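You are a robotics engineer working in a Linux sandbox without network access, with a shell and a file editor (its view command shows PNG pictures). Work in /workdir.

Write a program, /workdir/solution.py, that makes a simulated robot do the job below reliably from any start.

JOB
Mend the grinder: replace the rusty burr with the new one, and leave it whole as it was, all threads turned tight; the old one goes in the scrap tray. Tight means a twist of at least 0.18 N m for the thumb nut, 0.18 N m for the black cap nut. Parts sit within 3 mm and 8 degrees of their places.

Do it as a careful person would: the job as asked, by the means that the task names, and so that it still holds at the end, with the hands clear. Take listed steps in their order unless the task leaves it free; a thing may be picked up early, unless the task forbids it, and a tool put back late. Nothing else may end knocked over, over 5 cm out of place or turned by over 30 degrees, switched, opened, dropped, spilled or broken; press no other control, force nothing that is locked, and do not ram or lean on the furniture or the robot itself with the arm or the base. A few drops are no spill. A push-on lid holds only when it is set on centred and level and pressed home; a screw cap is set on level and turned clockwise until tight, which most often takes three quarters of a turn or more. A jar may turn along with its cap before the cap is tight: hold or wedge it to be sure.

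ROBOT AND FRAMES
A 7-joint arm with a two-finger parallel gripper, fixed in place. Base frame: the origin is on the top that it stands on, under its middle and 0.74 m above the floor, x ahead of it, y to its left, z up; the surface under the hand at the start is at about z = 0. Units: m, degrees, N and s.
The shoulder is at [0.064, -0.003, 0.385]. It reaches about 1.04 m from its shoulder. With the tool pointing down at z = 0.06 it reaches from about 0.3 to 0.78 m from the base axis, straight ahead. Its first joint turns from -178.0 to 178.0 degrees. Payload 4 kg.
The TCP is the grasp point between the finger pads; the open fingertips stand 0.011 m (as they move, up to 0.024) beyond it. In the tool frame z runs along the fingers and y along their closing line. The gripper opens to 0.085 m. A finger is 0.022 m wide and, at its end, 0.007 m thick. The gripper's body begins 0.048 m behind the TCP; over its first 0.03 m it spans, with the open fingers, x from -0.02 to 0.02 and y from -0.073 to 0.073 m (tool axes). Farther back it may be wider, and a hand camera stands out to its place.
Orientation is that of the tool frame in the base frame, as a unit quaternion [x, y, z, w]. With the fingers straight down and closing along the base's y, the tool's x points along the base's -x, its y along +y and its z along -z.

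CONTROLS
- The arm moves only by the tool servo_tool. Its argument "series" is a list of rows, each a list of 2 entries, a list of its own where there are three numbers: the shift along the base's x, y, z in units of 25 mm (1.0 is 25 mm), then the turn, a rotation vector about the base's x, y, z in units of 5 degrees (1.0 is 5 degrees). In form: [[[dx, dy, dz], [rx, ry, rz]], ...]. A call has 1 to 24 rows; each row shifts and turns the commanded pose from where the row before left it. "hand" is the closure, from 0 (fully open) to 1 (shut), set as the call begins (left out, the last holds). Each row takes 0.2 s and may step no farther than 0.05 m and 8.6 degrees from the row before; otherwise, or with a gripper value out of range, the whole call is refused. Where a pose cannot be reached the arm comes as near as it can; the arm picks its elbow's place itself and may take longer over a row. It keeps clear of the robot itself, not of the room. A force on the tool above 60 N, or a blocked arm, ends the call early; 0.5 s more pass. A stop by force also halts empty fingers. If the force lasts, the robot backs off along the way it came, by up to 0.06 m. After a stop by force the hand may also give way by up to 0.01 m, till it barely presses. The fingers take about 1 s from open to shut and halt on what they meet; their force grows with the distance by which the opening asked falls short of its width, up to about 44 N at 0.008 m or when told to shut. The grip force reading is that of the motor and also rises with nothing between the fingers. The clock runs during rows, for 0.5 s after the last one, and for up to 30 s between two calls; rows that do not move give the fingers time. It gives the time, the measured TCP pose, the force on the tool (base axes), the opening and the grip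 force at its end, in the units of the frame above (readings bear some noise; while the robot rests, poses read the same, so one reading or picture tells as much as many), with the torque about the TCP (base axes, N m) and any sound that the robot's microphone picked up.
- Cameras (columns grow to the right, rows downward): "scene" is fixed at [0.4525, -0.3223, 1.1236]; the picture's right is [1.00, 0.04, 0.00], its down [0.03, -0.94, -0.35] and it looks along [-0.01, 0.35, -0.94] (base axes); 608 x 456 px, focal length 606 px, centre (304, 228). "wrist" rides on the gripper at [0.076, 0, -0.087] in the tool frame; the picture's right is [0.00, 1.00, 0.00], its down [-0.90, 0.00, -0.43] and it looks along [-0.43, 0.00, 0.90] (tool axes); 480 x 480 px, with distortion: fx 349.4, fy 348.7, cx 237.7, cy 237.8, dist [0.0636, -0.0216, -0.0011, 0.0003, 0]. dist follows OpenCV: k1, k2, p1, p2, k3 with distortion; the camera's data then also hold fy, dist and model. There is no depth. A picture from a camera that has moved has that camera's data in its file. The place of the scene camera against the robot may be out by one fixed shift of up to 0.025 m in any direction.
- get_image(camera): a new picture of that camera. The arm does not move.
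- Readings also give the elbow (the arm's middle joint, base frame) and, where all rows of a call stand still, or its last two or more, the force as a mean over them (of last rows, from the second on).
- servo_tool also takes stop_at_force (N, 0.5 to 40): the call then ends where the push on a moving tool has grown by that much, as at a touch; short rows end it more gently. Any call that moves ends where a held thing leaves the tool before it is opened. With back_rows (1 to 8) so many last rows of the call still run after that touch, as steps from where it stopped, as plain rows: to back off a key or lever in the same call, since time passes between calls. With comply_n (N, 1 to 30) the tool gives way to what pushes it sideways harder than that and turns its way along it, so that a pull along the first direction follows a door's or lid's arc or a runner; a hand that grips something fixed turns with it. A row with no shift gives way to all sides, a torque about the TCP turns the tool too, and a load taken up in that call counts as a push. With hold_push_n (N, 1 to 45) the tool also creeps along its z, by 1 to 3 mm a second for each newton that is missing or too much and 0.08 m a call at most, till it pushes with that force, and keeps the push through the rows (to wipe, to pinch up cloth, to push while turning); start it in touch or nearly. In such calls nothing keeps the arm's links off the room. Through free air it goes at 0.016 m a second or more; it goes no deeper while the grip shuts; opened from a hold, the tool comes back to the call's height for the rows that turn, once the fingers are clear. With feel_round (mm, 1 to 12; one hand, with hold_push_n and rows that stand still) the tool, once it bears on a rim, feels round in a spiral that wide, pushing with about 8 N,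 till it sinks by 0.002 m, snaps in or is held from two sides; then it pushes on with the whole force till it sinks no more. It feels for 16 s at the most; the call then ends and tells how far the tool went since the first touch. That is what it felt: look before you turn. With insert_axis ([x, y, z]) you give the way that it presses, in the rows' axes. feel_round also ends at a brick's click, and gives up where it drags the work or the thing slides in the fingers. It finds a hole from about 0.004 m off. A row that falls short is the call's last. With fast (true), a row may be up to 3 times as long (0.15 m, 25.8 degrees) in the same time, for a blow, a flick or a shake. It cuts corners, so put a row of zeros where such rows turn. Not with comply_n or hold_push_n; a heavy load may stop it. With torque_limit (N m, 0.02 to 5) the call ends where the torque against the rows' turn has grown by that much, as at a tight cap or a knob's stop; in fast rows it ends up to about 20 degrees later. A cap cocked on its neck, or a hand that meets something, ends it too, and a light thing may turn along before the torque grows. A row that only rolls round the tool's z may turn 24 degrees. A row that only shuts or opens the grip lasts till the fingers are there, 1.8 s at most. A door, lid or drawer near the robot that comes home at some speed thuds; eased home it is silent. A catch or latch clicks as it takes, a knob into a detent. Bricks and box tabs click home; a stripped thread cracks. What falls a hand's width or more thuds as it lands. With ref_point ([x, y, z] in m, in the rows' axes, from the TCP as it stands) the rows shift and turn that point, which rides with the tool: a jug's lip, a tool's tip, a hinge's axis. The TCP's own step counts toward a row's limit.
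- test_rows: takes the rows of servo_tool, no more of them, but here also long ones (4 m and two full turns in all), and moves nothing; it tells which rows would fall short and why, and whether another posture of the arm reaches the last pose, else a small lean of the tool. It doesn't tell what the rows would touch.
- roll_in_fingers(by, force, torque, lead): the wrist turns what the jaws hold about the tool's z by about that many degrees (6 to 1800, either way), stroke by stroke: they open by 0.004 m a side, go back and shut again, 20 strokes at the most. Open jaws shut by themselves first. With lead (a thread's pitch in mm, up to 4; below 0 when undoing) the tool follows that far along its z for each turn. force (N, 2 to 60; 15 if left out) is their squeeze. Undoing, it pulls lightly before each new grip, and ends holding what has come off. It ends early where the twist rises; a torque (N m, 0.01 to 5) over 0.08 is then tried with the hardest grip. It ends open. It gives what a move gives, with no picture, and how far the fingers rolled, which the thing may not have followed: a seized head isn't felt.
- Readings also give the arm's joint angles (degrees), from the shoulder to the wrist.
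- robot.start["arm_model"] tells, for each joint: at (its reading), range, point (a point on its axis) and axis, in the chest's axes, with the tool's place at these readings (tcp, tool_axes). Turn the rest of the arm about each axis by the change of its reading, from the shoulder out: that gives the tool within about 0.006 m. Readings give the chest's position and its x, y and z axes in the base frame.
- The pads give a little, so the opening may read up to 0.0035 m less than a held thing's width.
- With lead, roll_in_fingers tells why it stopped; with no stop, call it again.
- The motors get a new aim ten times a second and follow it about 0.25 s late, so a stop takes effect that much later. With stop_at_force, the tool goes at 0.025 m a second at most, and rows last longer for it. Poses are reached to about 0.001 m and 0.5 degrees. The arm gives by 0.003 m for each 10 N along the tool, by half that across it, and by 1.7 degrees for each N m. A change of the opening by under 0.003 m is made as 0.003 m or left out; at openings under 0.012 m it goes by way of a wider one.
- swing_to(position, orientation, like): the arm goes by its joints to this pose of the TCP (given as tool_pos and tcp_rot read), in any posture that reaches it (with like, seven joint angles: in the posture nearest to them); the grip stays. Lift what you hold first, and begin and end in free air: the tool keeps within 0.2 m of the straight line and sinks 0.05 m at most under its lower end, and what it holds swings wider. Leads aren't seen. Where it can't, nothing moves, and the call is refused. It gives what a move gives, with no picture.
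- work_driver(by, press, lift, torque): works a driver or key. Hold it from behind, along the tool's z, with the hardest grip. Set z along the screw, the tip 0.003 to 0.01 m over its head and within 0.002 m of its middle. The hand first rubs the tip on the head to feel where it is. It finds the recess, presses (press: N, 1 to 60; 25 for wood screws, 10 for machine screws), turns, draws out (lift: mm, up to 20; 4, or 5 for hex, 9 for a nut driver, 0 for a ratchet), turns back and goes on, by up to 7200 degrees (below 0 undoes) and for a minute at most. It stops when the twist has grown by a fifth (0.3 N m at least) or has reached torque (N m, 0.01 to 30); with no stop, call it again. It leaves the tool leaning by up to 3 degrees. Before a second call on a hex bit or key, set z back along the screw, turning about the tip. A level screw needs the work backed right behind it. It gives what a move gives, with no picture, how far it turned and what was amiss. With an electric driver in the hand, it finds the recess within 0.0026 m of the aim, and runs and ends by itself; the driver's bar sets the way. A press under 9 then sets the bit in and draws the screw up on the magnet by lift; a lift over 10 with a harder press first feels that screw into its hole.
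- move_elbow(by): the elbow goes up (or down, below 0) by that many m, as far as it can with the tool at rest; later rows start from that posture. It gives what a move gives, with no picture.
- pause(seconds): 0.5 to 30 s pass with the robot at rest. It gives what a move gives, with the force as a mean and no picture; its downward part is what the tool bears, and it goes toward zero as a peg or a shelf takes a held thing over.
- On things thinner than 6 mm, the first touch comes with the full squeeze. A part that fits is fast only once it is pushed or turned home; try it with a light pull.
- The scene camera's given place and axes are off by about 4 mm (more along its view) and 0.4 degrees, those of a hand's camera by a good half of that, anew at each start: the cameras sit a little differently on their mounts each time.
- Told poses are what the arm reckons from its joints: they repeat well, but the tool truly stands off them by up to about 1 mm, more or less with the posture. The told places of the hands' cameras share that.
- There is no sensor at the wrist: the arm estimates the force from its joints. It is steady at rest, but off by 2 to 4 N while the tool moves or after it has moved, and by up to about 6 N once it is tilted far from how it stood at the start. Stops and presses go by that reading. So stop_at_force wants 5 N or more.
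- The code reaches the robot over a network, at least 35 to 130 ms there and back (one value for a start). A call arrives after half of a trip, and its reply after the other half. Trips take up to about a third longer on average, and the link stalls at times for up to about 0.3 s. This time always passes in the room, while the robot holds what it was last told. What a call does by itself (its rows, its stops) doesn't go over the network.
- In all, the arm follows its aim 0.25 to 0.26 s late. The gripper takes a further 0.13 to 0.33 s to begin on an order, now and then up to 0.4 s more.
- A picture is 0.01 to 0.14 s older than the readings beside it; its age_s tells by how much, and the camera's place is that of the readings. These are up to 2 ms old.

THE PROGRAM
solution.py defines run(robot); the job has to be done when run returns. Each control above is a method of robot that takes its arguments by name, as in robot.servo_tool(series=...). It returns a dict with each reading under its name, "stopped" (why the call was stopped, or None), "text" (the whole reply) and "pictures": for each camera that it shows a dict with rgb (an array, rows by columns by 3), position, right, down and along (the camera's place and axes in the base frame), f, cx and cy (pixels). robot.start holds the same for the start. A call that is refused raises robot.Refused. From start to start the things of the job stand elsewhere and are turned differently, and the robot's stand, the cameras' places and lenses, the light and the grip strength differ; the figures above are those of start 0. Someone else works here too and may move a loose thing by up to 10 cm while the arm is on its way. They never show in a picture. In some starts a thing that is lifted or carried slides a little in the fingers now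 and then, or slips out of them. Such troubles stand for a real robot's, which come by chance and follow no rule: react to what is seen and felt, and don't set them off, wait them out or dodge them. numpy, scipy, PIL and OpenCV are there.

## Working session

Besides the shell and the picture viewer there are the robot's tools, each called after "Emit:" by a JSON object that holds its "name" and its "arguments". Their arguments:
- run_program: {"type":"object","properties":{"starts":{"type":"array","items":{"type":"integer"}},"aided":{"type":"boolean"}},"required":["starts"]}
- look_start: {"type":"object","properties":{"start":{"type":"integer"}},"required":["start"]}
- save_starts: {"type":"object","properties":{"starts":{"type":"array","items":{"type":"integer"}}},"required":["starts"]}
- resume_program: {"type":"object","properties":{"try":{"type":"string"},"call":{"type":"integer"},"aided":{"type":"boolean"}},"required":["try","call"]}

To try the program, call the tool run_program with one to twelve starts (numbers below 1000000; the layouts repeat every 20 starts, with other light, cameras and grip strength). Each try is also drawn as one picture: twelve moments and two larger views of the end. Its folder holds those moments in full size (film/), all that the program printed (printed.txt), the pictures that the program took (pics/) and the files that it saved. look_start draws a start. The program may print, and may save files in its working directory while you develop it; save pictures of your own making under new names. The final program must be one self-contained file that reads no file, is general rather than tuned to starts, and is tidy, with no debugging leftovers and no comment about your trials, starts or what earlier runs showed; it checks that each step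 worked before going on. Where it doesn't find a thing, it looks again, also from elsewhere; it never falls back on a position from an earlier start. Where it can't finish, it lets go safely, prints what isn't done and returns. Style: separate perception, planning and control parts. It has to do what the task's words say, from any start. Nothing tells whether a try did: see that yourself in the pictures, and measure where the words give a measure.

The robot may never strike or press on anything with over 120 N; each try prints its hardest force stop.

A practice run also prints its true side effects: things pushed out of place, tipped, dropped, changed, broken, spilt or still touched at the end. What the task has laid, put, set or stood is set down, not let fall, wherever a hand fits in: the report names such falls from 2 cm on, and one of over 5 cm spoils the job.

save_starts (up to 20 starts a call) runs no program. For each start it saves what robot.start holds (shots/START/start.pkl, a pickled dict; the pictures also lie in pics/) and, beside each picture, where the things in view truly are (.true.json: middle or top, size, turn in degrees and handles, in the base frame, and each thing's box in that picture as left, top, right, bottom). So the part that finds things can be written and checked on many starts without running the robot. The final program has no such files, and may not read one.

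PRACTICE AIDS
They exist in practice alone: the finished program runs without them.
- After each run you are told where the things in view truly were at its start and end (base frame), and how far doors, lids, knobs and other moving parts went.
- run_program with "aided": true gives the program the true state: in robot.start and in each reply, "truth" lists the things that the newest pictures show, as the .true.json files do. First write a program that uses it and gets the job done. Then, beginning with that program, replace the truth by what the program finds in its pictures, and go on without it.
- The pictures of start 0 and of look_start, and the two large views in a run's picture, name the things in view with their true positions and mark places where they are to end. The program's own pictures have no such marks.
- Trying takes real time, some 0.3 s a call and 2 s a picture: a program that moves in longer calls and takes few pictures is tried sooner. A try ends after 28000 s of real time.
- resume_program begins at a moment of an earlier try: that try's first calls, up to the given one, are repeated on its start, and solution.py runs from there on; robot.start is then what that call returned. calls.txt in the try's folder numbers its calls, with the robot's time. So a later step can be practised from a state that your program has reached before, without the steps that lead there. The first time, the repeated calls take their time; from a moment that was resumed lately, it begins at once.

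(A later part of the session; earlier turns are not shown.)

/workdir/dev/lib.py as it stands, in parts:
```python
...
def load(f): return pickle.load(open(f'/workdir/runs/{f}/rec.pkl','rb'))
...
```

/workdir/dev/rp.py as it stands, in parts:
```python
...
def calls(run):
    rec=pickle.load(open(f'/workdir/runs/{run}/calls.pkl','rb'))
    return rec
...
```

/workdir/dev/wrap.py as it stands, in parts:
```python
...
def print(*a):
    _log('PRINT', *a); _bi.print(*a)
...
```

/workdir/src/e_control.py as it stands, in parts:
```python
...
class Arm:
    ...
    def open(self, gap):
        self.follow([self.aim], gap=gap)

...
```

```bash
cd /workdir; for s in 100 103 107 114; do echo == $s; grep -A22 'CHECK$' runs/016_start$s/log.txt | grep -E '~|PRINT' | cut -c1-170; grep -A70 'FIT crank' runs/016_start$s/log.txt | grep -E '~' | cut -c1-150 | head -12; done
```

```text
== 100
 468 1074.8   ~ refine black cap nut 0.57 at [450.0,160.0,166.0] yaw -1 tilt 0.0 (0.1s)
 468 1074.8   ~ refine grinder crank 0.22 at [452.0,208.0,163.0] yaw -1 tilt 11.8 (0.1s)
 468 1074.8   ~ refine black collar 0.29 at [451.0,159.0,136.0] yaw -1 tilt 0.0 (0.1s)
 468 1074.8   ~ refine thumb nut 0.70 at [366.0,160.0,87.0] yaw 0 tilt 0.0 (0.0s)
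 468 1074.8   ~ refine thumb nut 0.60 at [536.0,160.0,87.0] yaw -1 tilt 0.0 (0.0s)
 468 1074.8   ~ refine grinder hopper 0.54 at [451.0,160.0,99.0] yaw 90 tilt 0.1 (0.1s)
 468 1074.8 PRINT Done: the burr is changed, the threads are tight and the old burr is in the tray.
 395  899.4     ~ track grinder crank 0.46 at [477.0,291.0,24.0] yaw -115 tilt 0.0 (0.0s)
 399  903.3     ~ track grinder crank 0.54 at [477.0,292.0,24.0] yaw -115 tilt 0.0 (0.0s)
 405  915.2       ~ follow grinder crank 0.53 at [452.0,204.0,204.0] yaw -0 tilt 0.3 (0.0s)
 413  924.6     ~ follow grinder crank 0.60 at [452.0,208.0,161.0] yaw 0 tilt 11.9 (1.1s)
 416  929.1     ~ track black cap nut 0.54 at [459.0,38.0,11.0] yaw -96 tilt 0.0 (0.0s)
 420  932.9     ~ track black cap nut 0.62 at [459.0,38.0,11.0] yaw -102 tilt 0.0 (0.0s)
 426  944.5       ~ follow black cap nut 0.57 at [451.0,160.0,194.0] yaw 130 tilt 0.3 (0.0s)
== 103
 434 1124.0   ~ refine black cap nut 0.55 at [550.0,340.0,167.0] yaw -179 tilt 0.0 (0.1s)
 434 1124.0   ~ refine grinder crank 0.26 at [549.0,292.0,166.0] yaw 179 tilt 12.4 (0.1s)
 434 1124.0 PRINT Stopped: the crank is not tight in its seat. Not done: check the grinder and draw the hand clear.
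 364  945.5     ~ track grinder crank 0.60 at [405.0,453.0,24.0] yaw 143 tilt 0.0 (0.0s)
 368  949.3     ~ track grinder crank 0.66 at [404.0,454.0,24.0] yaw 142 tilt 0.0 (0.0s)
 373  956.9       ~ follow grinder crank 0.55 at [549.0,296.0,204.0] yaw 180 tilt 0.1 (0.0s)
 381  970.3     ~ follow grinder crank 0.72 at [551.0,293.0,162.0] yaw 180 tilt 12.4 (1.2s)
 385  976.0     ~ track black cap nut 0.58 at [388.0,345.0,11.0] yaw 150 tilt 0.0 (0.0s)
 389  979.9     ~ track black cap nut 0.62 at [388.0,345.0,11.0] yaw 143 tilt 0.0 (0.0s)
 394  988.9       ~ follow black cap nut 0.66 at [551.0,340.0,193.0] yaw -70 tilt 0.1 (0.0s)
== 107
 435 1078.2   ~ refine black cap nut 0.60 at [500.0,289.0,166.0] yaw -180 tilt 0.0 (0.0s)
 435 1078.2   ~ refine grinder crank 0.27 at [500.0,241.0,165.0] yaw 179 tilt 12.2 (0.1s)
 435 1078.2 PRINT Stopped: the crank is not tight in its seat. Not done: check the grinder and draw the hand clear.
 368  905.5     ~ track grinder crank 0.58 at [387.0,417.0,24.0] yaw 112 tilt 0.0 (0.0s)
 372  909.5     ~ track grinder crank 0.59 at [386.0,417.0,24.0] yaw 111 tilt 0.0 (0.0s)
 377  916.5       ~ follow grinder crank 0.60 at [500.0,245.0,204.0] yaw 180 tilt 0.3 (0.0s)
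 383  925.1     ~ follow grinder crank 0.72 at [501.0,242.0,162.0] yaw 179 tilt 12.2 (1.2s)
 386  929.9     ~ track black cap nut 0.58 at [496.0,419.0,11.0] yaw 175 tilt 0.0 (0.0s)
 390  933.6     ~ track black cap nut 0.59 at [497.0,419.0,11.0] yaw 174 tilt 0.0 (0.0s)
 395  941.7       ~ follow black cap nut 0.68 at [500.0,289.0,192.0] yaw -70 tilt 0.1 (0.0s)
== 114
 447 1053.6   ~ refine black cap nut 0.62 at [548.0,61.0,166.0] yaw 2 tilt 0.0 (0.0s)
 447 1053.6   ~ refine grinder crank 0.26 at [549.0,109.0,163.0] yaw 1 tilt 11.8 (0.1s)
 447 1053.6   ~ refine black collar 0.38 at [548.0,61.0,137.0] yaw -3 tilt 0.0 (0.0s)
 447 1053.6   ~ refine thumb nut 0.75 at [463.0,61.0,87.0] yaw 1 tilt 0.0 (0.0s)
 447 1053.6   ~ refine thumb nut 0.79 at [633.0,61.0,87.0] yaw 0 tilt 0.0 (0.0s)
 447 1053.6   ~ refine grinder hopper 0.63 at [547.0,60.0,99.0] yaw 90 tilt 0.1 (0.1s)
 447 1053.6 PRINT Done: the burr is changed, the threads are tight and the old burr is in the tray.
 375  882.3     ~ track grinder crank 0.67 at [459.0,-88.0,24.0] yaw 48 tilt 0.1 (0.0s)
 379  885.9     ~ track grinder crank 0.66 at [458.0,-88.0,24.0] yaw 48 tilt 0.0 (0.0s)
 384  893.0       ~ follow grinder crank 0.66 at [548.0,105.0,204.0] yaw 0 tilt 0.3 (0.0s)
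 394  904.0     ~ follow grinder crank 0.66 at [549.0,109.0,161.0] yaw 1 tilt 11.9 (1.4s)
 397  908.2     ~ track black cap nut 0.58 at [549.0,-69.0,11.0] yaw -62 tilt 0.0 (0.0s)
 401  912.3     ~ track black cap nut 0.58 at [549.0,-69.0,11.0] yaw -59 tilt 0.0 (0.0s)
 407  922.5       ~ follow black cap nut 0.57 at [548.0,60.0,192.0] yaw 120 tilt 0.4 (0.0s)
```

```bash
cd /workdir; cat dev/rp.py; cat dev/stats.py; diff /tmp/src_014/e_control.py src/e_control.py | head -150
```

```text
exec(open('/workdir/dev/lib.py').read())
def calls(run):
    rec=pickle.load(open(f'/workdir/runs/{run}/calls.pkl','rb'))
    return rec
def pic(rec,i):
    r=rec[i][2]; p=dict(next(iter(r['pictures'].values()))) if i else dict(r['pictures']['wrist']); p['rgb']=cv2.imdecode(p['rgb'],1); return p
def gap_at(rec,i):
    while not isinstance(rec[i][2],dict) or 'finger_gap' not in rec[i][2]: i-=1
    return rec[i][2]['finger_gap']
class Done(BaseException): pass
class Replay:
    """Feeds recorded replies to the program; stops before call number `until`+1."""
    class Refused(Exception): pass
    def __init__(s,rec,until): s.rec,s.i,s.until=rec,0,until; s.start=s.un(rec[0][2])
    @staticmethod
    def un(r):
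        r=dict(r); r['pictures']={k:dict(p,rgb=cv2.imdecode(p['rgb'],1)) for k,p in r['pictures'].items()}; return r
    def __getattr__(s,name):
        def call(**k):
            if s.i>=s.until: raise Done
            s.i+=1
            while s.i<len(s.rec) and (s.rec[s.i][0]!=name or s.rec[s.i][1].get('camera')!=k.get('camera')) and s.rec[s.i][0] in('get_image','test_rows'): s.i+=1
            if s.i>=len(s.rec): raise Done
            n,_,r=s.rec[s.i]; globals().get('_STATE',{})['n']=s.i
            if n!=name: print('DIVERGED at',s.i,n,name); raise Done
            if isinstance(r,str): raise s.Refused(r)
            return s.un(r)
        return call
def replay(rec,until):
    job=Repair(Replay(rec,until))
    try: job.run()
    except Done: pass
    return job
def view_at(shop,rec,i):
    v=View(pic(rec,i),shop.wrist_tint,gap_at(rec,i)); v.move_camera(v.pose@shop.wrist_error); return v
def surveyed(run):
    rec=calls(run); job=Repair(Replay(rec,10**6)); job.shop.survey(); return rec,job.shop
import sys,glob,re,pickle,collections,numpy as np
runs=sorted(sum((glob.glob(f'/workdir/runs/{a}_start*') for a in sys.argv[1:]),[]))
S=collections.defaultdict(list); texts=collections.Counter()
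for r in runs:
    ctx=[]; step=''
    for l in open(r+'/log.txt'):
        m=re.match(r' *\d+ +[\d.]+ ( *)([A-Z_]+)( .*)?$',l)
        if m and m[2]!='PRINT':
            d=len(m[1])//2; ctx=ctx[:d]+[m[2]]
        m=re.match(r' *\d+ +[\d.]+ ( *)~ (\w+) ([a-z ]+) ([\d.]+) at .*?(?:ERR (\S+) dyaw (\S+))?( truetilt \S+)? \(',l)
        if m:
            c=ctx[:len(m[1])//2]; e=eval(m[5])+[float(m[6])] if m[5] else [np.nan]*4
            S[(m[3],'/'.join(c[:1]+c[-1:]),m[2])].append([float(m[4])]+e)
    for n,k,rep in pickle.load(open(r+'/calls.pkl','rb')):
        if isinstance(rep,dict) and n not in('get_image','test_rows','start'):
            for t in rep['text'].split('\n'):
                if t.split(':')[0] not in ['time','tool_pos','tcp_rot','contact_force','wrist_torque','finger_gap','grasp_force','joint angles','elbow','chest position','chest axes',"joints allow a turn about the tool's z of",'mean force']:
                    texts[re.sub(r'-?[\d.]+','#',t)[:170]]+=1
for k in sorted(S):
    a=np.array(S[k]); print(f'{k[0]:15s}{k[1]:22s}{k[2]:9s} n{len(a):3d} score {a[:,0].min():.2f} {np.median(a[:,0]):.2f} xy {np.nanmax(np.hypot(a[:,1],a[:,2])):.1f} z {np.nanmin(a[:,3]):.1f} {np.nanmax(a[:,3]):.1f} yaw {np.nanmax(np.abs(a[:,4])):.1f}')
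for t,c in texts.most_common(): print(c,t)
37a38,43
>     @property
>     def flipped(self):
>         """Whether a steep lean has left the wrist bent the other way."""
>         twist, bend = self.reading['joint angles'][4:6]
>         return abs(twist) > 100 or bend < -20
> 
99c105
<         picked = poses[:-1:len(poses) // 12 + 1] + poses[-1:]
---
>         picked = poses[:-1:len(poses) // 22 + 1] + poses[-1:]
124a131
>         self.failed_leans = []
168c175,176
<             if self.arm.reaches(self.route_to(tool, None, terrain) + [tool]):
---
>             failed = any(np.linalg.norm(tool - other) < 0.2 for other in self.failed_leans)
>             if not failed and self.arm.reaches(self.route_to(tool, None, terrain) + [tool]):
174a183,184
>         if arm.flipped and tilt_of(arm.aim) > 170:
>             self._unwind()
178a189,191
>             self.failed_leans += [goal] if tilt_of(goal) < 160 else []
>             passed = np.argmin([np.linalg.norm(pose - arm.aim) for pose in poses])
>             arm.move(poses[max(0, passed - 4)])
182a196,201
>     def _unwind(self):
>         """Swing back to the plain posture, high above everything."""
>         arm = self.arm
>         arm.rise(max(0.0, 0.33 - arm.height), force=20)
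>         arm.swing_to(viewpoint(arm.aim[:3, 3], 0.38, 0))
> 
246c265
<                 if match.score < 0.12 or fresh == 2 or radius_of(place) > MAP_REACH:
---
>                 if match.score < 0.12 or fresh == 2 or not within_sight(place):
260c279
<         for place in sorted(places[radius_of(places) < 0.8], key=lambda place: np.linalg.norm(place - start)):
---
>         for place in sorted(filter(within_sight, places), key=lambda place: np.linalg.norm(place - start)):
283c302
<         if match.score < thing.kind.sure:
---
>         if match.score < 0.75 * thing.kind.sure:
291c310
<             pose = levelled(pose, thing.kind.shape.centre)
---
>             pose = tilted(pose, thing.kind.shape.centre, 0)
295c314
<                 pose = placed_at(levelled(pose, [0, 0, 0]), seat[:3, 3])
---
>                 pose = placed_at(tilted(pose, [0, 0, 0], 0), seat[:3, 3])
335a355,356
>         if tilt_of(thing.pose) > 40 and not thing.kind.handle:
>             self._push_upright(thing)
364a386,394
>     def _push_upright(self, thing):
>         """The hopper on its side is too wide for the fingers; a push at its rim tips it back on to its plate."""
>         way, tools = pushes_upright(thing, self.terrain(thing))
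>         self.travel(self.first_reached(tools, 'push it upright')[1], gap=0)
>         self.arm.move(shift(*way) @ self.arm.aim, step=0.005, force=12)
>         self.arm.rise(0.06)
>         self.arm.open(0.045)
>         self.find(thing)
> 
381,383c411,414
<         places = parking_places(self.terrain(), self.overlook(), self.load.kind.shape, self.held, self.grasp,
<                                 self.arm.aim[:3, 3])
<         self.set_down(self.first_reached(places, 'a free place')[1], 0.0)
---
>         scene, terrain = self.overlook(), self.terrain()
>         places = free_places(terrain, scene, self.arm.aim[:3, 3])
>         tools = parking_poses(self.load, self.held, self.grasp, places, self.grinder, terrain)
>         self.set_down(self.first_reached(tools, 'a free place')[1], 0.0)
390,391c421,422
<         if tilt_of(pose) < 30 and not level:
<             pose = levelled(pose, thing.kind.shape.centre)
---
>         if not self.grasp.regrasps and not level:
>             pose = tilted(pose, thing.kind.shape.centre, 0)
399c430
<         """Open the fingers, draw back and see that the thing stays in that pose."""
---
>         """Open the fingers, draw back and see that the thing stays in that pose, or how it has settled."""
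404c435,438
<         self.confirm(thing, self.look())
---
>         if self.grasp.regrasps:
>             self.find(thing)
>         else:
>             self.confirm(thing, self.look())
518,523c552,558
<         """After trouble: if the load is gone, open the hand, draw back and let the thing come to rest."""
<         if self.load and self.arm.gap > 0.006 and self.arm.loaded:
<             return
<         self.load = None
<         self.arm.open(max(self.arm.gap, 0.045))
<         self.robot.pause(seconds=2)
---
>         """After trouble: if the load is gone, open the hand and let the thing come to rest."""
>         if not (self.load and self.arm.gap > 0.006 and self.arm.loaded):
>             self.load = None
>             self.arm.open(max(self.arm.gap, 0.045))
>             self.robot.pause(seconds=2)
>         if self.arm.flipped:
>             self._unwind()
536d570
<                       + [('set the crank straight', partial(self.straighten, outer[1]))]
584,585c618,619
<             places = tray_places(shop.terrain(), tray.pose, burr.kind.shape, shop.held, shop.grasp)
<             shop.set_down(shop.first_reached(places, 'the tray')[1], TRAY_FLOOR)
---
>             tools = tray_poses(burr.kind.shape, shop.held, shop.grasp.gap, tray.pose, shop.terrain())
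>             shop.set_down(shop.first_reached(tools, 'the tray')[1], TRAY_FLOOR)
605,606c639,640
<         for _ in range(3):
<             if not shop.grasp.square:
---
>         for _ in range(4):
>             if shop.grasp.regrasps:
609c643
<         if not shop.grasp.square:
---
>         if shop.grasp.regrasps:
616,626d649
< 
<     def straighten(self, crank):
<         """The cap nut drags the crank to the end of its play. Closing the fingers on the knob centres it."""
<         shop, arm = self.shop, self.shop.arm
<         seat, gap = shop.grinder @ crank.seat, 0.046
<         tools = sorted((seat @ tool_pose([0, CRANK.handle[1], 0.052], heading) for heading in (-90, 90)),
<                        key=lambda tool: abs(wrist_angle(tool)))
<         shop.travel(shop.first_reached(tools, 'the knob')[1], gap)
<         arm.grip()
<         arm.open(gap)
<         arm.rise(0.04)
```

```bash
cd /workdir; cat > dev/t17.py <<'EOF'
import pickle,glob,sys,numpy as np
for r in sorted(glob.glob(f'runs/{sys.argv[1]}_start*')):
    rec=pickle.load(open(r+'/calls.pkl','rb'))
    t0={t['name']:t for t in rec[0][2].get('truth',[])}
    if 'grinder crank' not in t0: print(r,'no crank'); continue
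    c0=np.array(t0['grinder crank']['centre']); y0=t0['grinder crank']['yaw']
    out=[]
    for i,(n,k,rep) in enumerate(rec):
        if i>len(rec)-75 and isinstance(rep,dict) and n=='get_image':
            for t in rep.get('truth',[]):
                if t['name']=='grinder crank':
                    d=(np.array(t['centre'])-c0)*1e3
                    if np.linalg.norm(d)<15: out.append(f"{i}:{d.round(1).tolist()} {(t['yaw']-y0+180)%360-180:.1f}/{t.get('tilt')}")
    print(r[5:],*out[-8:-2],sep=' | ')
print(t0['grinder crank'])
EOF
python dev/t17.py 013; grep -A16 STRAIGHTEN runs/013_start0/log.txt | cut -c1-190
```

```text
013_start0 | 390:[0.0, 3.0, -7.0] -1.0/13 | 396:[0.0, 3.0, -7.0] -1.0/13 | 398:[0.0, 3.0, -7.0] -1.0/13 | 400:[0.0, 3.0, -7.0] -1.0/13 | 426:[2.0, -1.0, 0.0] -3.0/0 | 429:[2.0, -1.0, 0.0] -3.0/0
013_start1 | 403:[-1.0, -3.0, -6.0] 1.0/13 | 405:[-1.0, -3.0, -6.0] 1.0/13 | 407:[-1.0, -3.0, -6.0] 1.0/13 | 409:[-1.0, -3.0, -6.0] 1.0/13 | 435:[-2.0, 0.0, 0.0] -4.0/0 | 438:[-2.0, 0.0, 0.0] -4.0/0
013_start10 | 381:[1.0, 3.0, -6.0] 0.0/13 | 387:[1.0, 3.0, -6.0] 0.0/13 | 393:[1.0, 3.0, -6.0] 0.0/13 | 395:[1.0, 3.0, -6.0] 0.0/13 | 427:[3.0, -1.0, 0.0] -4.0/0 | 430:[3.0, -1.0, 0.0] -4.0/0
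013_start15 | 404:[-3.0, 0.0, -7.0] 0.0/13 | 409:[-3.0, 0.0, -7.0] 0.0/13 | 411:[-3.0, 0.0, -7.0] 0.0/13 | 413:[-3.0, 0.0, -7.0] 0.0/13 | 436:[0.0, 2.0, 0.0] -4.0/0 | 439:[0.0, 2.0, 0.0] -4.0/0
013_start2 | 380:[0.0, -3.0, -6.0] 0.0/13 | 384:[0.0, -3.0, -6.0] 0.0/13 | 389:[0.0, -3.0, -6.0] 0.0/13 | 391:[0.0, -3.0, -6.0] 0.0/13 | 414:[-3.0, 0.0, 0.0] -4.0/0 | 417:[-3.0, 0.0, 0.0] -4.0/0
013_start3 | 397:[1.0, -3.0, -6.0] 0.0/13 | 399:[1.0, -3.0, -6.0] 0.0/13 | 401:[1.0, -3.0, -6.0] 0.0/13 | 403:[1.0, -3.0, -6.0] 0.0/13 | 429:[-2.0, 0.0, 0.0] -4.0/0 | 432:[-2.0, 0.0, 0.0] -4.0/0
013_start4 | 389:[0.0, 3.0, -7.0] 0.0/13 | 391:[0.0, 3.0, -7.0] 0.0/13 | 393:[0.0, 3.0, -7.0] 0.0/13 | 395:[0.0, 3.0, -7.0] 0.0/13 | 418:[3.0, 0.0, 0.0] -4.0/0 | 421:[3.0, 0.0, 0.0] -4.0/0
013_start5 | 401:[4.0, 0.0, -6.0] 1.0/13 | 403:[4.0, 0.0, -6.0] 1.0/13 | 405:[4.0, 0.0, -6.0] 1.0/13 | 407:[4.0, 0.0, -6.0] 1.0/13 | 433:[0.0, -3.0, 0.0] -4.0/0 | 436:[0.0, -3.0, 0.0] -4.0/0
013_start6 | 396:[1.0, 3.0, -6.0] 1.0/13 | 398:[1.0, 3.0, -6.0] 1.0/13 | 400:[1.0, 3.0, -6.0] 1.0/13 | 402:[1.0, 3.0, -6.0] 1.0/13 | 428:[2.0, -1.0, 0.0] -3.0/0 | 431:[2.0, -1.0, 0.0] -3.0/0
013_start7 | 384:[-1.0, -3.0, -6.0] 0.0/13 | 390:[-1.0, -3.0, -6.0] 0.0/13 | 395:[-1.0, -3.0, -6.0] 0.0/13 | 397:[-1.0, -3.0, -6.0] 0.0/13 | 423:[-3.0, 0.0, 0.0] -4.0/0 | 426:[-3.0, 0.0, 0.0] -4.0/0
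013_start8 | 391:[-3.0, -2.0, -6.0] 1.0/13 | 395:[-3.0, -2.0, -6.0] 1.0/13 | 400:[-3.0, -2.0, -6.0] 1.0/13 | 402:[-3.0, -2.0, -6.0] 1.0/13 | 428:[-2.0, 1.0, 0.0] -3.0/0 | 431:[-2.0, 1.0, 0.0] -3.0/0
013_start9 | 400:[-1.0, -3.0, -7.0] 0.0/13 | 402:[-1.0, -3.0, -7.0] 0.0/13 | 404:[-1.0, -3.0, -7.0] 0.0/13 | 406:[-1.0, -3.0, -7.0] 0.0/13 | 429:[-3.0, 0.0, 0.0] -4.0/0 | 432:[-3.0, 0.0, 0.0] -4.0/0
{'name': 'grinder crank', 'centre': [0.5, 0.246, 0.168], 'size': [0.112, 0.024, 0.048], 'yaw': -90.0, 'tilt': 0, 'foot_top_z': [0.144, 0.192]}
```

```bash
cd /workdir; tail -42 runs/013_start10/log.txt | cut -c1-200
```

```text
 405  945.9     . servo 6 d[0.0,0.2,-0.3] r[-0.0,0.0,91.0] {'hand': 0.55} -> p[450.0,159.1,189.8] h173 F[0.3,1.3,-1.0] Tz-0.01 g38.4 J-76,94  
 406  952.4     . servo 15 d[0.0,0.0,0.0] r[0.0,0.0,-300.0] {'torque_limit': 0.3, 'hand': 1.0} -> p[450.1,159.9,189.0] h-128 F[-1.0,-0.6,0.0] Tz0.0 g26.2 J66,-101  
 407  957.9     . servo 16 d[0.0,0.0,-0.8] r[0.0,0.0,300.0] {'hand': 0.55} -> p[450.3,159.1,188.2] h173 F[-1.2,-0.2,-1.4] Tz-0.11 g38.4 J-68,98  
 408  962.5     . servo 15 d[0.0,0.0,0.0] r[0.0,0.0,-300.0] {'torque_limit': 0.3, 'hand': 1.0} -> p[449.8,159.7,188.9] h52 F[0.5,0.1,0.8] Tz0.37 g27.0 J-6,26 STOP stopped in row 7: the torque grew by 
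 409  965.5     . servo 8 d[0.1,-0.1,-0.7] r[-0.0,-0.0,120.0] {'hand': 0.55} -> p[450.6,159.0,188.0] h172 F[0.5,-1.5,-2.4] Tz-0.15 g37.6 J-64,101  
 410  968.1     . servo 15 d[0.0,0.0,0.0] r[0.0,0.0,-300.0] {'torque_limit': 0.3, 'hand': 1.0} -> p[450.1,159.5,187.9] h120 F[-1.1,0.2,-0.7] Tz0.09 g27.0 J-26,77 STOP stopped in row 4: the torque grew
 411  970.1     . servo 5 d[-0.2,0.1,0.1] r[-0.0,0.0,52.0] {'hand': 0.55} -> p[449.9,160.0,188.9] h173 F[-1.1,1.2,-1.8] Tz0.09 g37.6 J-64,101  
 412  975.7     . servo 15 d[0.0,0.0,0.0] r[0.0,0.0,-300.0] {'torque_limit': 0.3, 'hand': 1.0} -> p[449.8,159.4,187.8] h-128 F[0.4,-0.6,-0.2] Tz-0.2 g26.2 J73,-97  
 413  981.7     . servo 16 d[0.0,0.0,-0.8] r[0.0,0.0,300.0] {'hand': 0.55} -> p[449.7,159.9,187.6] h173 F[-0.6,1.7,-2.1] Tz-0.07 g38.0 J-66,100  
 414  988.3     . servo 15 d[0.0,0.0,0.0] r[0.0,0.0,-300.0] {'torque_limit': 0.3, 'hand': 1.0} -> p[450.0,159.6,186.7] h-127 F[0.5,-0.2,-0.1] Tz-0.07 g27.0 J67,-100  
 415  994.5     . servo 16 d[0.0,0.0,-0.8] r[0.0,0.0,300.0] {'hand': 0.55} -> p[450.0,160.0,187.0] h173 F[0.6,0.8,-0.7] Tz-0.09 g37.6 J-63,102  
 416 1003.6     . servo 15 d[0.0,0.0,0.0] r[0.0,0.0,-300.0] {'torque_limit': 0.3, 'hand': 1.0} -> p[450.0,159.7,186.2] h-127 F[0.2,-0.5,-2.1] Tz-0.01 g27.0 J64,-101  
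 417 1010.0     . servo 16 d[0.0,0.0,-0.8] r[0.0,0.0,300.0] {'hand': 0.55} -> p[449.9,159.5,185.6] h173 F[0.9,-0.6,-1.9] Tz0.13 g38.0 J-63,102  
 418 1015.4     . servo 15 d[0.0,0.0,0.0] r[0.0,0.0,-300.0] {'torque_limit': 0.3, 'hand': 1.0} -> p[449.7,159.4,184.8] h-128 F[-0.5,-2.4,-1.4] Tz0.09 g26.2 J65,-101  
 419 1020.8     . servo 16 d[0.0,0.0,-0.8] r[0.0,0.0,300.0] {'hand': 0.55} -> p[450.0,159.4,185.2] h173 F[0.5,-0.4,-0.7] Tz-0.14 g38.0 J-70,97  
 420 1022.8     . servo 15 d[0.0,0.0,0.0] r[0.0,0.0,-300.0] {'torque_limit': 0.3, 'hand': 1.0} -> p[449.8,159.7,184.8] h140 F[1.5,-0.2,0.3] Tz-0.09 g27.0 J-48,79 STOP stopped in row 4: the torque grew
 421 1024.7     . servo 4 d[0.1,-0.1,-0.2] r[-0.0,-0.0,33.0] {'hand': 0.55} -> p[450.4,159.7,185.0] h173 F[1.3,-0.2,-0.9] Tz0.04 g37.6 J-62,102  
 422 1028.0     . servo 15 d[0.0,0.0,0.0] r[0.0,0.0,-300.0] {'torque_limit': 0.3, 'hand': 1.0} -> p[449.9,159.6,184.2] h61 F[0.9,-1.0,-0.3] Tz-0.18 g27.0 J-8,33 STOP stopped in row 7: the torque grew 
 423 1030.9     . servo 7 d[0.0,0.0,0.1] r[-0.0,-0.0,111.0] {'hand': 0.55} -> p[450.2,159.3,184.2] h173 F[-0.3,-0.1,-1.1] Tz0.18 g37.6 J-64,102  
 424 1032.9     . servo 15 d[0.0,0.0,0.0] r[0.0,0.0,-300.0] {'torque_limit': 0.3, 'hand': 1.0} -> p[449.7,159.8,183.8] h141 F[2.2,0.8,1.1] Tz-0.57 g27.0 J-42,86 STOP stopped in row 4: the torque grew 
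 424 1032.9   LET_GO
 425 1034.4     . servo 1 d[0.0,0.0,0.0] r[0.0,0.0,0.0] {'hand': 0.55} -> p[449.5,160.3,183.8] h142 F[0.7,0.8,0.5] Tz-0.12 g38.0 J-42,87  
 426 1036.5     . servo 7 d[0.4,-0.4,50.0] r[0.0,0.0,0.0]  -> p[450.3,160.1,234.4] h142 F[1.1,-0.4,-0.4] Tz-0.02 g38.0 J-47,91  
 427 1036.5     . pic wrist
 427 1036.5     ~ follow black cap nut 0.55 at [450.0,160.0,166.0] yaw -1 tilt 0.0 ERR [-0.3,0.3,-0.7] dyaw 0.0 truetilt 0 (0.0s)
 427 1036.5 CHECK
 428 1042.2   . servo 24 d[-0.4,-0.3,4.2] r[-0.0,0.0,-178.0]  -> p[450.1,159.7,238.6] h-36 F[-2.1,0.1,-0.4] Tz0.07 g38.0 J2,-56  
 429 1044.6   . servo 9 d[-0.1,-0.1,1.5] r[0.0,0.0,-62.0]  -> p[450.1,159.7,240.2] h-98 F[0.2,-0.1,-0.6] Tz-0.02 g38.0 J19,-109  
 430 1044.6   . pic wrist
 431 1049.1   . servo 18 d[-0.3,0.1,0.4] r[-0.0,0.0,120.0]  -> p[450.0,159.8,240.5] h22 F[0.1,-0.5,-2.0] Tz-0.1 g38.0 J-14,-8  
 432 1049.1   . pic wrist
 433 1053.5   . servo 18 d[-0.1,-0.3,-0.1] r[0.0,0.0,120.0]  -> p[449.7,159.4,240.2] h142 F[-0.3,-0.6,-1.1] Tz0.02 g38.0 J-46,91  
 434 1053.5   . pic wrist
 435 1059.0   . servo 18 d[0.2,0.4,90.2] r[-0.0,-0.0,-120.0] {'hand': 0.0} -> p[449.9,159.3,329.7] h22 F[-0.3,-0.2,-1.2] Tz-0.12 g85.1 J-18,-6  
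 435 1059.0   ~ refine black cap nut 0.64 at [450.0,160.0,166.0] yaw 2 tilt 0.0 ERR [0.0,0.2,-1.2] dyaw 0.0 truetilt 0 (0.0s)
 435 1059.0   ~ refine grinder crank 0.20 at [451.0,204.0,169.0] yaw -0 tilt 0.1 ERR [-2.2,1.2,1.3] dyaw 3.9 truetilt 0 (0.1s)
 435 1059.0   ~ refine black collar 0.38 at [450.0,160.0,136.0] yaw 2 tilt 0.0 ERR [0.5,0.8,-0.5] dyaw 0.0 truetilt 0 (0.0s)
 435 1059.0   ~ refine thumb nut 0.71 at [365.0,160.0,87.0] yaw 1 tilt 0.0 ERR [-0.2,-0.5,-0.4] dyaw 0.0 truetilt 0 (0.0s)
 435 1059.0   ~ refine thumb nut 0.68 at [535.0,161.0,87.0] yaw -0 tilt 0.0 ERR [0.2,0.7,-0.2] dyaw 0.0 truetilt 0 (0.0s)
 435 1059.0   ~ refine grinder hopper 0.58 at [451.0,160.0,98.0] yaw 1 tilt 0.1 ERR [-0.1,0.8,-1.9] dyaw 0.7 truetilt 0 (0.1s)
 435 1059.0 PRINT Done: the burr is changed, the threads are tight and the old burr is in the tray.
 435 1059.0 END cpu 24
```

```bash
cd /workdir; ls runs/013_start10 runs/016_start100; cat runs/016_start100/printed.txt; ls shots/0; python - <<'EOF'
import json,glob
for f in glob.glob('/workdir/shots/0/*/*scene*.true.json')+glob.glob('/workdir/shots/0/*scene*.true.json'):
    print(f); print(open(f).read()[:3000])
EOF
```

```text
runs/013_start10:
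calls.pkl
calls.txt
film
film.png
log.txt
pics
printed.txt
solution.py

runs/016_start100:
calls.pkl
calls.txt
film
film.png
log.txt
pics
printed.txt
solution.py
Trouble while trying to fit the right thumb nut: it slipped out of the fingers.
Done: the burr is changed, the threads are tight and the old burr is in the tray.
pics
start.pkl
/workdir/shots/0/pics/000_scene.true.json
{"time_s": 0.0, "things": [{"name": "new burr", "centre": [0.732, 0.013, 0.018], "size": [0.044, 0.044, 0.036], "yaw": -91.0, "tilt": 0, "foot_top_z": [0.0, 0.036], "box": [449, 263, 473, 286]}, {"name": "grinder hopper", "centre": [0.45, 0.16, 0.1], "size": [0.2, 0.084, 0.06], "yaw": 0.0, "tilt": 0, "foot_top_z": [0.07, 0.13], "box": [263, 155, 369, 202]}, {"name": "black collar", "centre": [0.45, 0.16, 0.137], "size": [0.034, 0.034, 0.014], "yaw": 0.0, "tilt": 0, "foot_top_z": [0.13, 0.144], "box": [307, 165, 326, 181]}, {"name": "grinder crank", "centre": [0.45, 0.204, 0.168], "size": [0.112, 0.024, 0.048], "yaw": 90.0, "tilt": 0, "foot_top_z": [0.144, 0.192], "box": [310, 109, 325, 175]}, {"name": "thumb nut", "centre": [0.365, 0.16, 0.087], "size": [0.027, 0.027, 0.022], "yaw": 0.0, "tilt": 0, "foot_top_z": [0.076, 0.098], "box": [264, 172, 279, 188]}, {"name": "thumb nut", "centre": [0.535, 0.16, 0.087], "size": [0.027, 0.027, 0.022], "yaw": 0.0, "tilt": 0, "foot_top_z": [0.076, 0.098], "box": [354, 175, 369, 191]}, {"name": "black cap nut", "centre": [0.45, 0.16, 0.167], "size": [0.027, 0.027, 0.022], "yaw": 0.0, "tilt": 0, "foot_top_z": [0.156, 0.178], "box": [309, 155, 325, 173]}, {"name": "rusty burr", "centre": [0.45, 0.16, 0.088], "size": [0.044, 0.044, 0.036], "yaw": 0.0, "tilt": 0, "foot_top_z": [0.07, 0.106], "box": [305, 179, 328, 192]}, {"name": "bmill scrap", "top": [0.8, 0.16, 0.004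], "size": [0.124, 0.094], "yaw": 0.0}, {"name": "leaflet", "centre": [0.151, 0.381, 0.133], "size": [0.42, 0.193, 0.265], "yaw": -10.0, "tilt": 0, "foot_top_z": [0.0, 0.265], "box": [51, 0, 285, 158]}]}
```

```bash
cd /workdir; grep -l "def straighten" runs/*/solution.py; for r in $(grep -l 'PRINT Done' runs/014*/log.txt runs/012*/log.txt runs/015*/log.txt); do echo $r; tail -28 $r | cut -c1-200; done | head -100
```

```text
runs/014_start11/solution.py
runs/014_start12/solution.py
runs/014_start13/solution.py
runs/014_start14/solution.py
runs/014_start16/solution.py
runs/014_start17/solution.py
runs/014_start18/solution.py
runs/014_start19/solution.py
runs/014_start17/log.txt
 472 1062.0   LET_GO
 473 1063.2     . servo 1 d[0.0,0.0,0.0] r[0.0,0.0,0.0] {'hand': 0.55} -> p[550.5,59.3,183.8] h148 F[0.3,-0.6,-0.9] Tz0.0 g37.9 J-48,107  
 474 1064.9     . servo 6 d[0.0,0.1,50.0] r[0.0,0.0,0.0]  -> p[550.8,59.3,234.7] h148 F[0.7,-1.5,-0.1] Tz-0.18 g37.9 J-51,110  
 475 1064.9     . pic wrist
 475 1064.9     ~ follow black cap nut 0.54 at [550.0,61.0,166.0] yaw 1 tilt 0.0 ERR [-0.2,1.0,-0.9] dyaw 0.0 truetilt 0 (0.0s)
 475 1064.9 STRAIGHTEN crank
 477 1068.1   . servo 10 d[-1.1,88.8,-8.8] r[-0.0,-0.0,-58.0] {'hand': 0.46} -> p[549.2,148.6,225.7] h90 F[-1.9,-1.0,-1.3] Tz-0.02 g46.1 J-35,51  
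 478 1070.0   . servo 3 d[0.0,0.0,-29.8] r[0.0,0.0,0.0] {'stop_at_force': 10} -> p[548.8,148.7,195.4] h90 F[-1.4,1.0,0.1] Tz0.23 g46.1 J-33,50  
 479 1071.3   . servo 1 d[0.0,0.0,0.0] r[0.0,0.0,0.0] {'hand': 1.0} -> p[554.7,148.6,196.7] h90 F[8.3,1.0,0.1] Tz0.09 g24.0 J-33,50  
 480 1072.9   . servo 1 d[0.0,0.0,0.0] r[0.0,0.0,0.0] {'hand': 0.46} -> p[554.8,148.6,196.6] h90 F[-0.1,0.2,0.2] Tz0.01 g45.6 J-33,50  
 481 1074.2   . servo 4 d[0.0,0.0,40.0] r[0.0,0.0,0.0]  -> p[549.5,148.5,235.8] h90 F[-0.7,0.3,0.0] Tz-0.01 g45.6 J-35,52  
 481 1074.2 CHECK
 482 1079.6   . servo 24 d[1.2,-78.0,3.7] r[0.0,0.0,-180.0]  -> p[550.7,70.3,240.7] h-90 F[-2.1,-1.0,-0.3] Tz-0.01 g45.6 J12,-90  
 483 1080.9   . servo 4 d[-0.7,-10.0,0.5] r[0.0,0.0,-23.0]  -> p[550.3,60.4,241.0] h-113 F[-0.5,0.7,1.1] Tz-0.17 g45.6 J18,-109  
 484 1080.9   . pic wrist
 485 1085.2   . servo 18 d[-0.4,-0.3,-1.0] r[-0.0,-0.0,120.0]  -> p[549.4,60.6,238.9] h7 F[1.6,0.0,1.2] Tz-0.06 g45.6 J-14,-8  
 486 1085.2   . pic wrist
 487 1089.5   . servo 18 d[0.8,-0.2,1.3] r[0.0,0.0,120.0]  -> p[549.5,60.9,240.6] h127 F[0.4,-1.3,-0.2] Tz-0.05 g45.6 J-44,93  
 488 1089.5   . pic wrist
 489 1094.7   . servo 18 d[0.5,-0.4,89.6] r[0.0,-0.0,-120.0] {'hand': 0.0} -> p[549.6,60.8,330.7] h7 F[-1.1,-2.1,0.3] Tz-0.07 g85.2 J-17,-7  
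 489 1094.7   ~ refine black cap nut 0.59 at [550.0,61.0,166.0] yaw -0 tilt 0.0 ERR [-0.0,1.2,-1.4] dyaw 0.0 truetilt 0 (0.0s)
 489 1094.7   ~ refine grinder crank 0.24 at [550.0,110.0,164.0] yaw 1 tilt 11.7 ERR [-2.4,5.6,-3.8] dyaw 4.7 truetilt 0 (0.1s)
 489 1094.7   ~ refine black collar 0.39 at [550.0,61.0,137.0] yaw 0 tilt 0.0 ERR [0.0,1.6,0.3] dyaw 0.0 truetilt 0 (0.0s)
 489 1094.7   ~ refine thumb nut 0.73 at [465.0,61.0,87.0] yaw -1 tilt 0.0 ERR [-0.2,0.8,0.2] dyaw 0.0 truetilt 0 (0.0s)
 489 1094.7   ~ refine thumb nut 0.77 at [635.0,62.0,88.0] yaw -2 tilt 0.0 ERR [0.0,1.7,0.5] dyaw 0.0 truetilt 0 (0.0s)
 489 1094.7   ~ refine grinder hopper 0.59 at [550.0,62.0,99.0] yaw 0 tilt 0.0 ERR [0.1,1.5,-1.1] dyaw 0.3 truetilt 0 (0.1s)
 489 1094.7 PRINT Done: the burr is changed, the threads are tight and the old burr is in the tray.
 489 1094.7 END cpu 30
runs/015_start10/log.txt
 569 1235.6     . servo 12 d[0.1,-0.3,0.9] r[-0.0,-0.0,220.0] {'hand': 0.55} -> p[450.2,159.5,185.1] h172 F[0.0,0.4,-2.0] Tz-0.07 g38.4 J-64,100  
 570 1237.9     . servo 15 d[0.0,0.0,0.0] r[0.0,0.0,-300.0] {'torque_limit': 0.3, 'hand': 1.0} -> p[449.8,160.1,184.5] h135 F[-0.7,0.4,0.6] Tz-0.22 g27.0 J-38,83 STOP stopped in row 4: the torque grew
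 571 1239.7     . servo 4 d[0.2,-0.6,0.4] r[-0.0,-0.0,38.0] {'hand': 0.55} -> p[450.1,159.0,184.9] h173 F[-1.3,-1.4,-0.2] Tz-0.1 g37.6 J-63,102  
 572 1241.6     . servo 15 d[0.0,0.0,0.0] r[0.0,0.0,-300.0] {'torque_limit': 0.3, 'hand': 1.0} -> p[449.0,159.9,184.4] h169 F[-2.2,1.9,1.4] Tz-0.2 g27.0 J-60,100 STOP stopped in row 3: the torque grew
 573 1243.2     . servo 3 d[1.0,-0.4,0.5] r[-0.0,-0.0,3.0] {'hand': 0.55} -> p[451.8,158.7,185.0] h173 F[-0.9,0.7,1.0] Tz0.03 g37.6 J-61,103  
 574 1245.0     . servo 15 d[0.0,0.0,0.0] r[0.0,0.0,-300.0] {'torque_limit': 0.3, 'hand': 1.0} -> p[450.3,159.4,185.0] h169 F[-2.8,3.2,-2.0] Tz-0.34 g27.0 J-58,101 STOP stopped in row 3: the torque gr
 574 1245.0   LET_GO
 575 1246.2     . servo 1 d[0.0,0.0,0.0] r[0.0,0.0,0.0] {'hand': 0.55} -> p[451.3,159.4,185.1] h169 F[-1.2,0.5,-2.2] Tz-0.12 g37.6 J-58,101  
 576 1248.0     . servo 6 d[-0.1,-0.1,50.0] r[0.0,0.0,0.0]  -> p[451.8,159.0,235.4] h169 F[-1.0,-0.1,0.1] Tz-0.02 g37.6 J-63,106  
 577 1248.0     . pic wrist
 577 1248.0     ~ follow black cap nut 0.59 at [450.0,160.0,166.0] yaw 0 tilt 0.0 ERR [-0.1,0.2,-1.5] dyaw 0.0 truetilt 0 (0.0s)
 577 1248.0 CHECK
 578 1253.8   . servo 24 d[-1.0,0.2,3.2] r[0.0,0.0,-181.0]  -> p[451.7,159.0,237.9] h-11 F[-0.3,0.4,-0.6] Tz-0.12 g37.6 J-15,-42  
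 579 1256.9   . servo 12 d[-0.5,0.1,1.5] r[0.0,-0.0,-86.0]  -> p[451.5,159.2,238.4] h-98 F[-0.8,-0.7,0.5] Tz0.05 g37.6 J7,-115  
 580 1256.9   . pic wrist
 581 1261.3   . servo 18 d[-1.3,0.1,1.9] r[-0.0,-0.0,120.0]  -> p[449.9,159.2,240.6] h22 F[0.3,-0.2,-0.9] Tz0.13 g37.6 J-24,-15  
 582 1261.3   . pic wrist
 583 1265.8   . servo 18 d[0.1,-0.1,-0.4] r[-0.0,0.0,120.0]  -> p[449.9,159.0,240.2] h142 F[-1.3,-0.3,-0.9] Tz-0.15 g37.6 J-56,84  
 584 1265.8   . pic wrist
 585 1271.0   . servo 18 d[-0.1,0.2,90.0] r[0.0,-0.0,-120.0] {'hand': 0.0} -> p[449.7,159.1,330.0] h22 F[0.8,-0.8,-1.1] Tz0.17 g85.1 J-29,-11  
 585 1271.0   ~ refine black cap nut 0.62 at [450.0,160.0,167.0] yaw 2 tilt 0.0 ERR [-0.3,0.2,-0.3] dyaw 0.0 truetilt 0 (0.0s)
 585 1271.0   ~ refine grinder crank 0.25 at [450.0,208.0,165.0] yaw 0 tilt 12.3 ERR [-3.4,5.2,-2.8] dyaw 4.4 truetilt 0 (0.1s)
 585 1271.0   ~ refine black collar 0.40 at [449.0,160.0,138.0] yaw -3 tilt 0.0 ERR [0.3,1.0,0.6] dyaw 0.0 truetilt 0 (0.0s)
 585 1271.0   ~ refine thumb nut 0.69 at [365.0,160.0,88.0] yaw -0 tilt 0.0 ERR [-0.2,-0.5,0.9] dyaw 0.0 truetilt 0 (0.0s)
 585 1271.0   ~ refine thumb nut 0.67 at [535.0,161.0,88.0] yaw 2 tilt 0.0 ERR [-0.1,0.8,0.9] dyaw 0.0 truetilt 0 (0.0s)
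 585 1271.0   ~ refine grinder hopper 0.60 at [450.0,160.0,99.0] yaw 90 tilt 0.1 ERR [-0.4,0.8,-0.5] dyaw 0.5 truetilt 0 (0.1s)
 585 1271.0 PRINT Done: the burr is changed, the threads are tight and the old burr is in the tray.
 585 1271.0 END cpu 31
```

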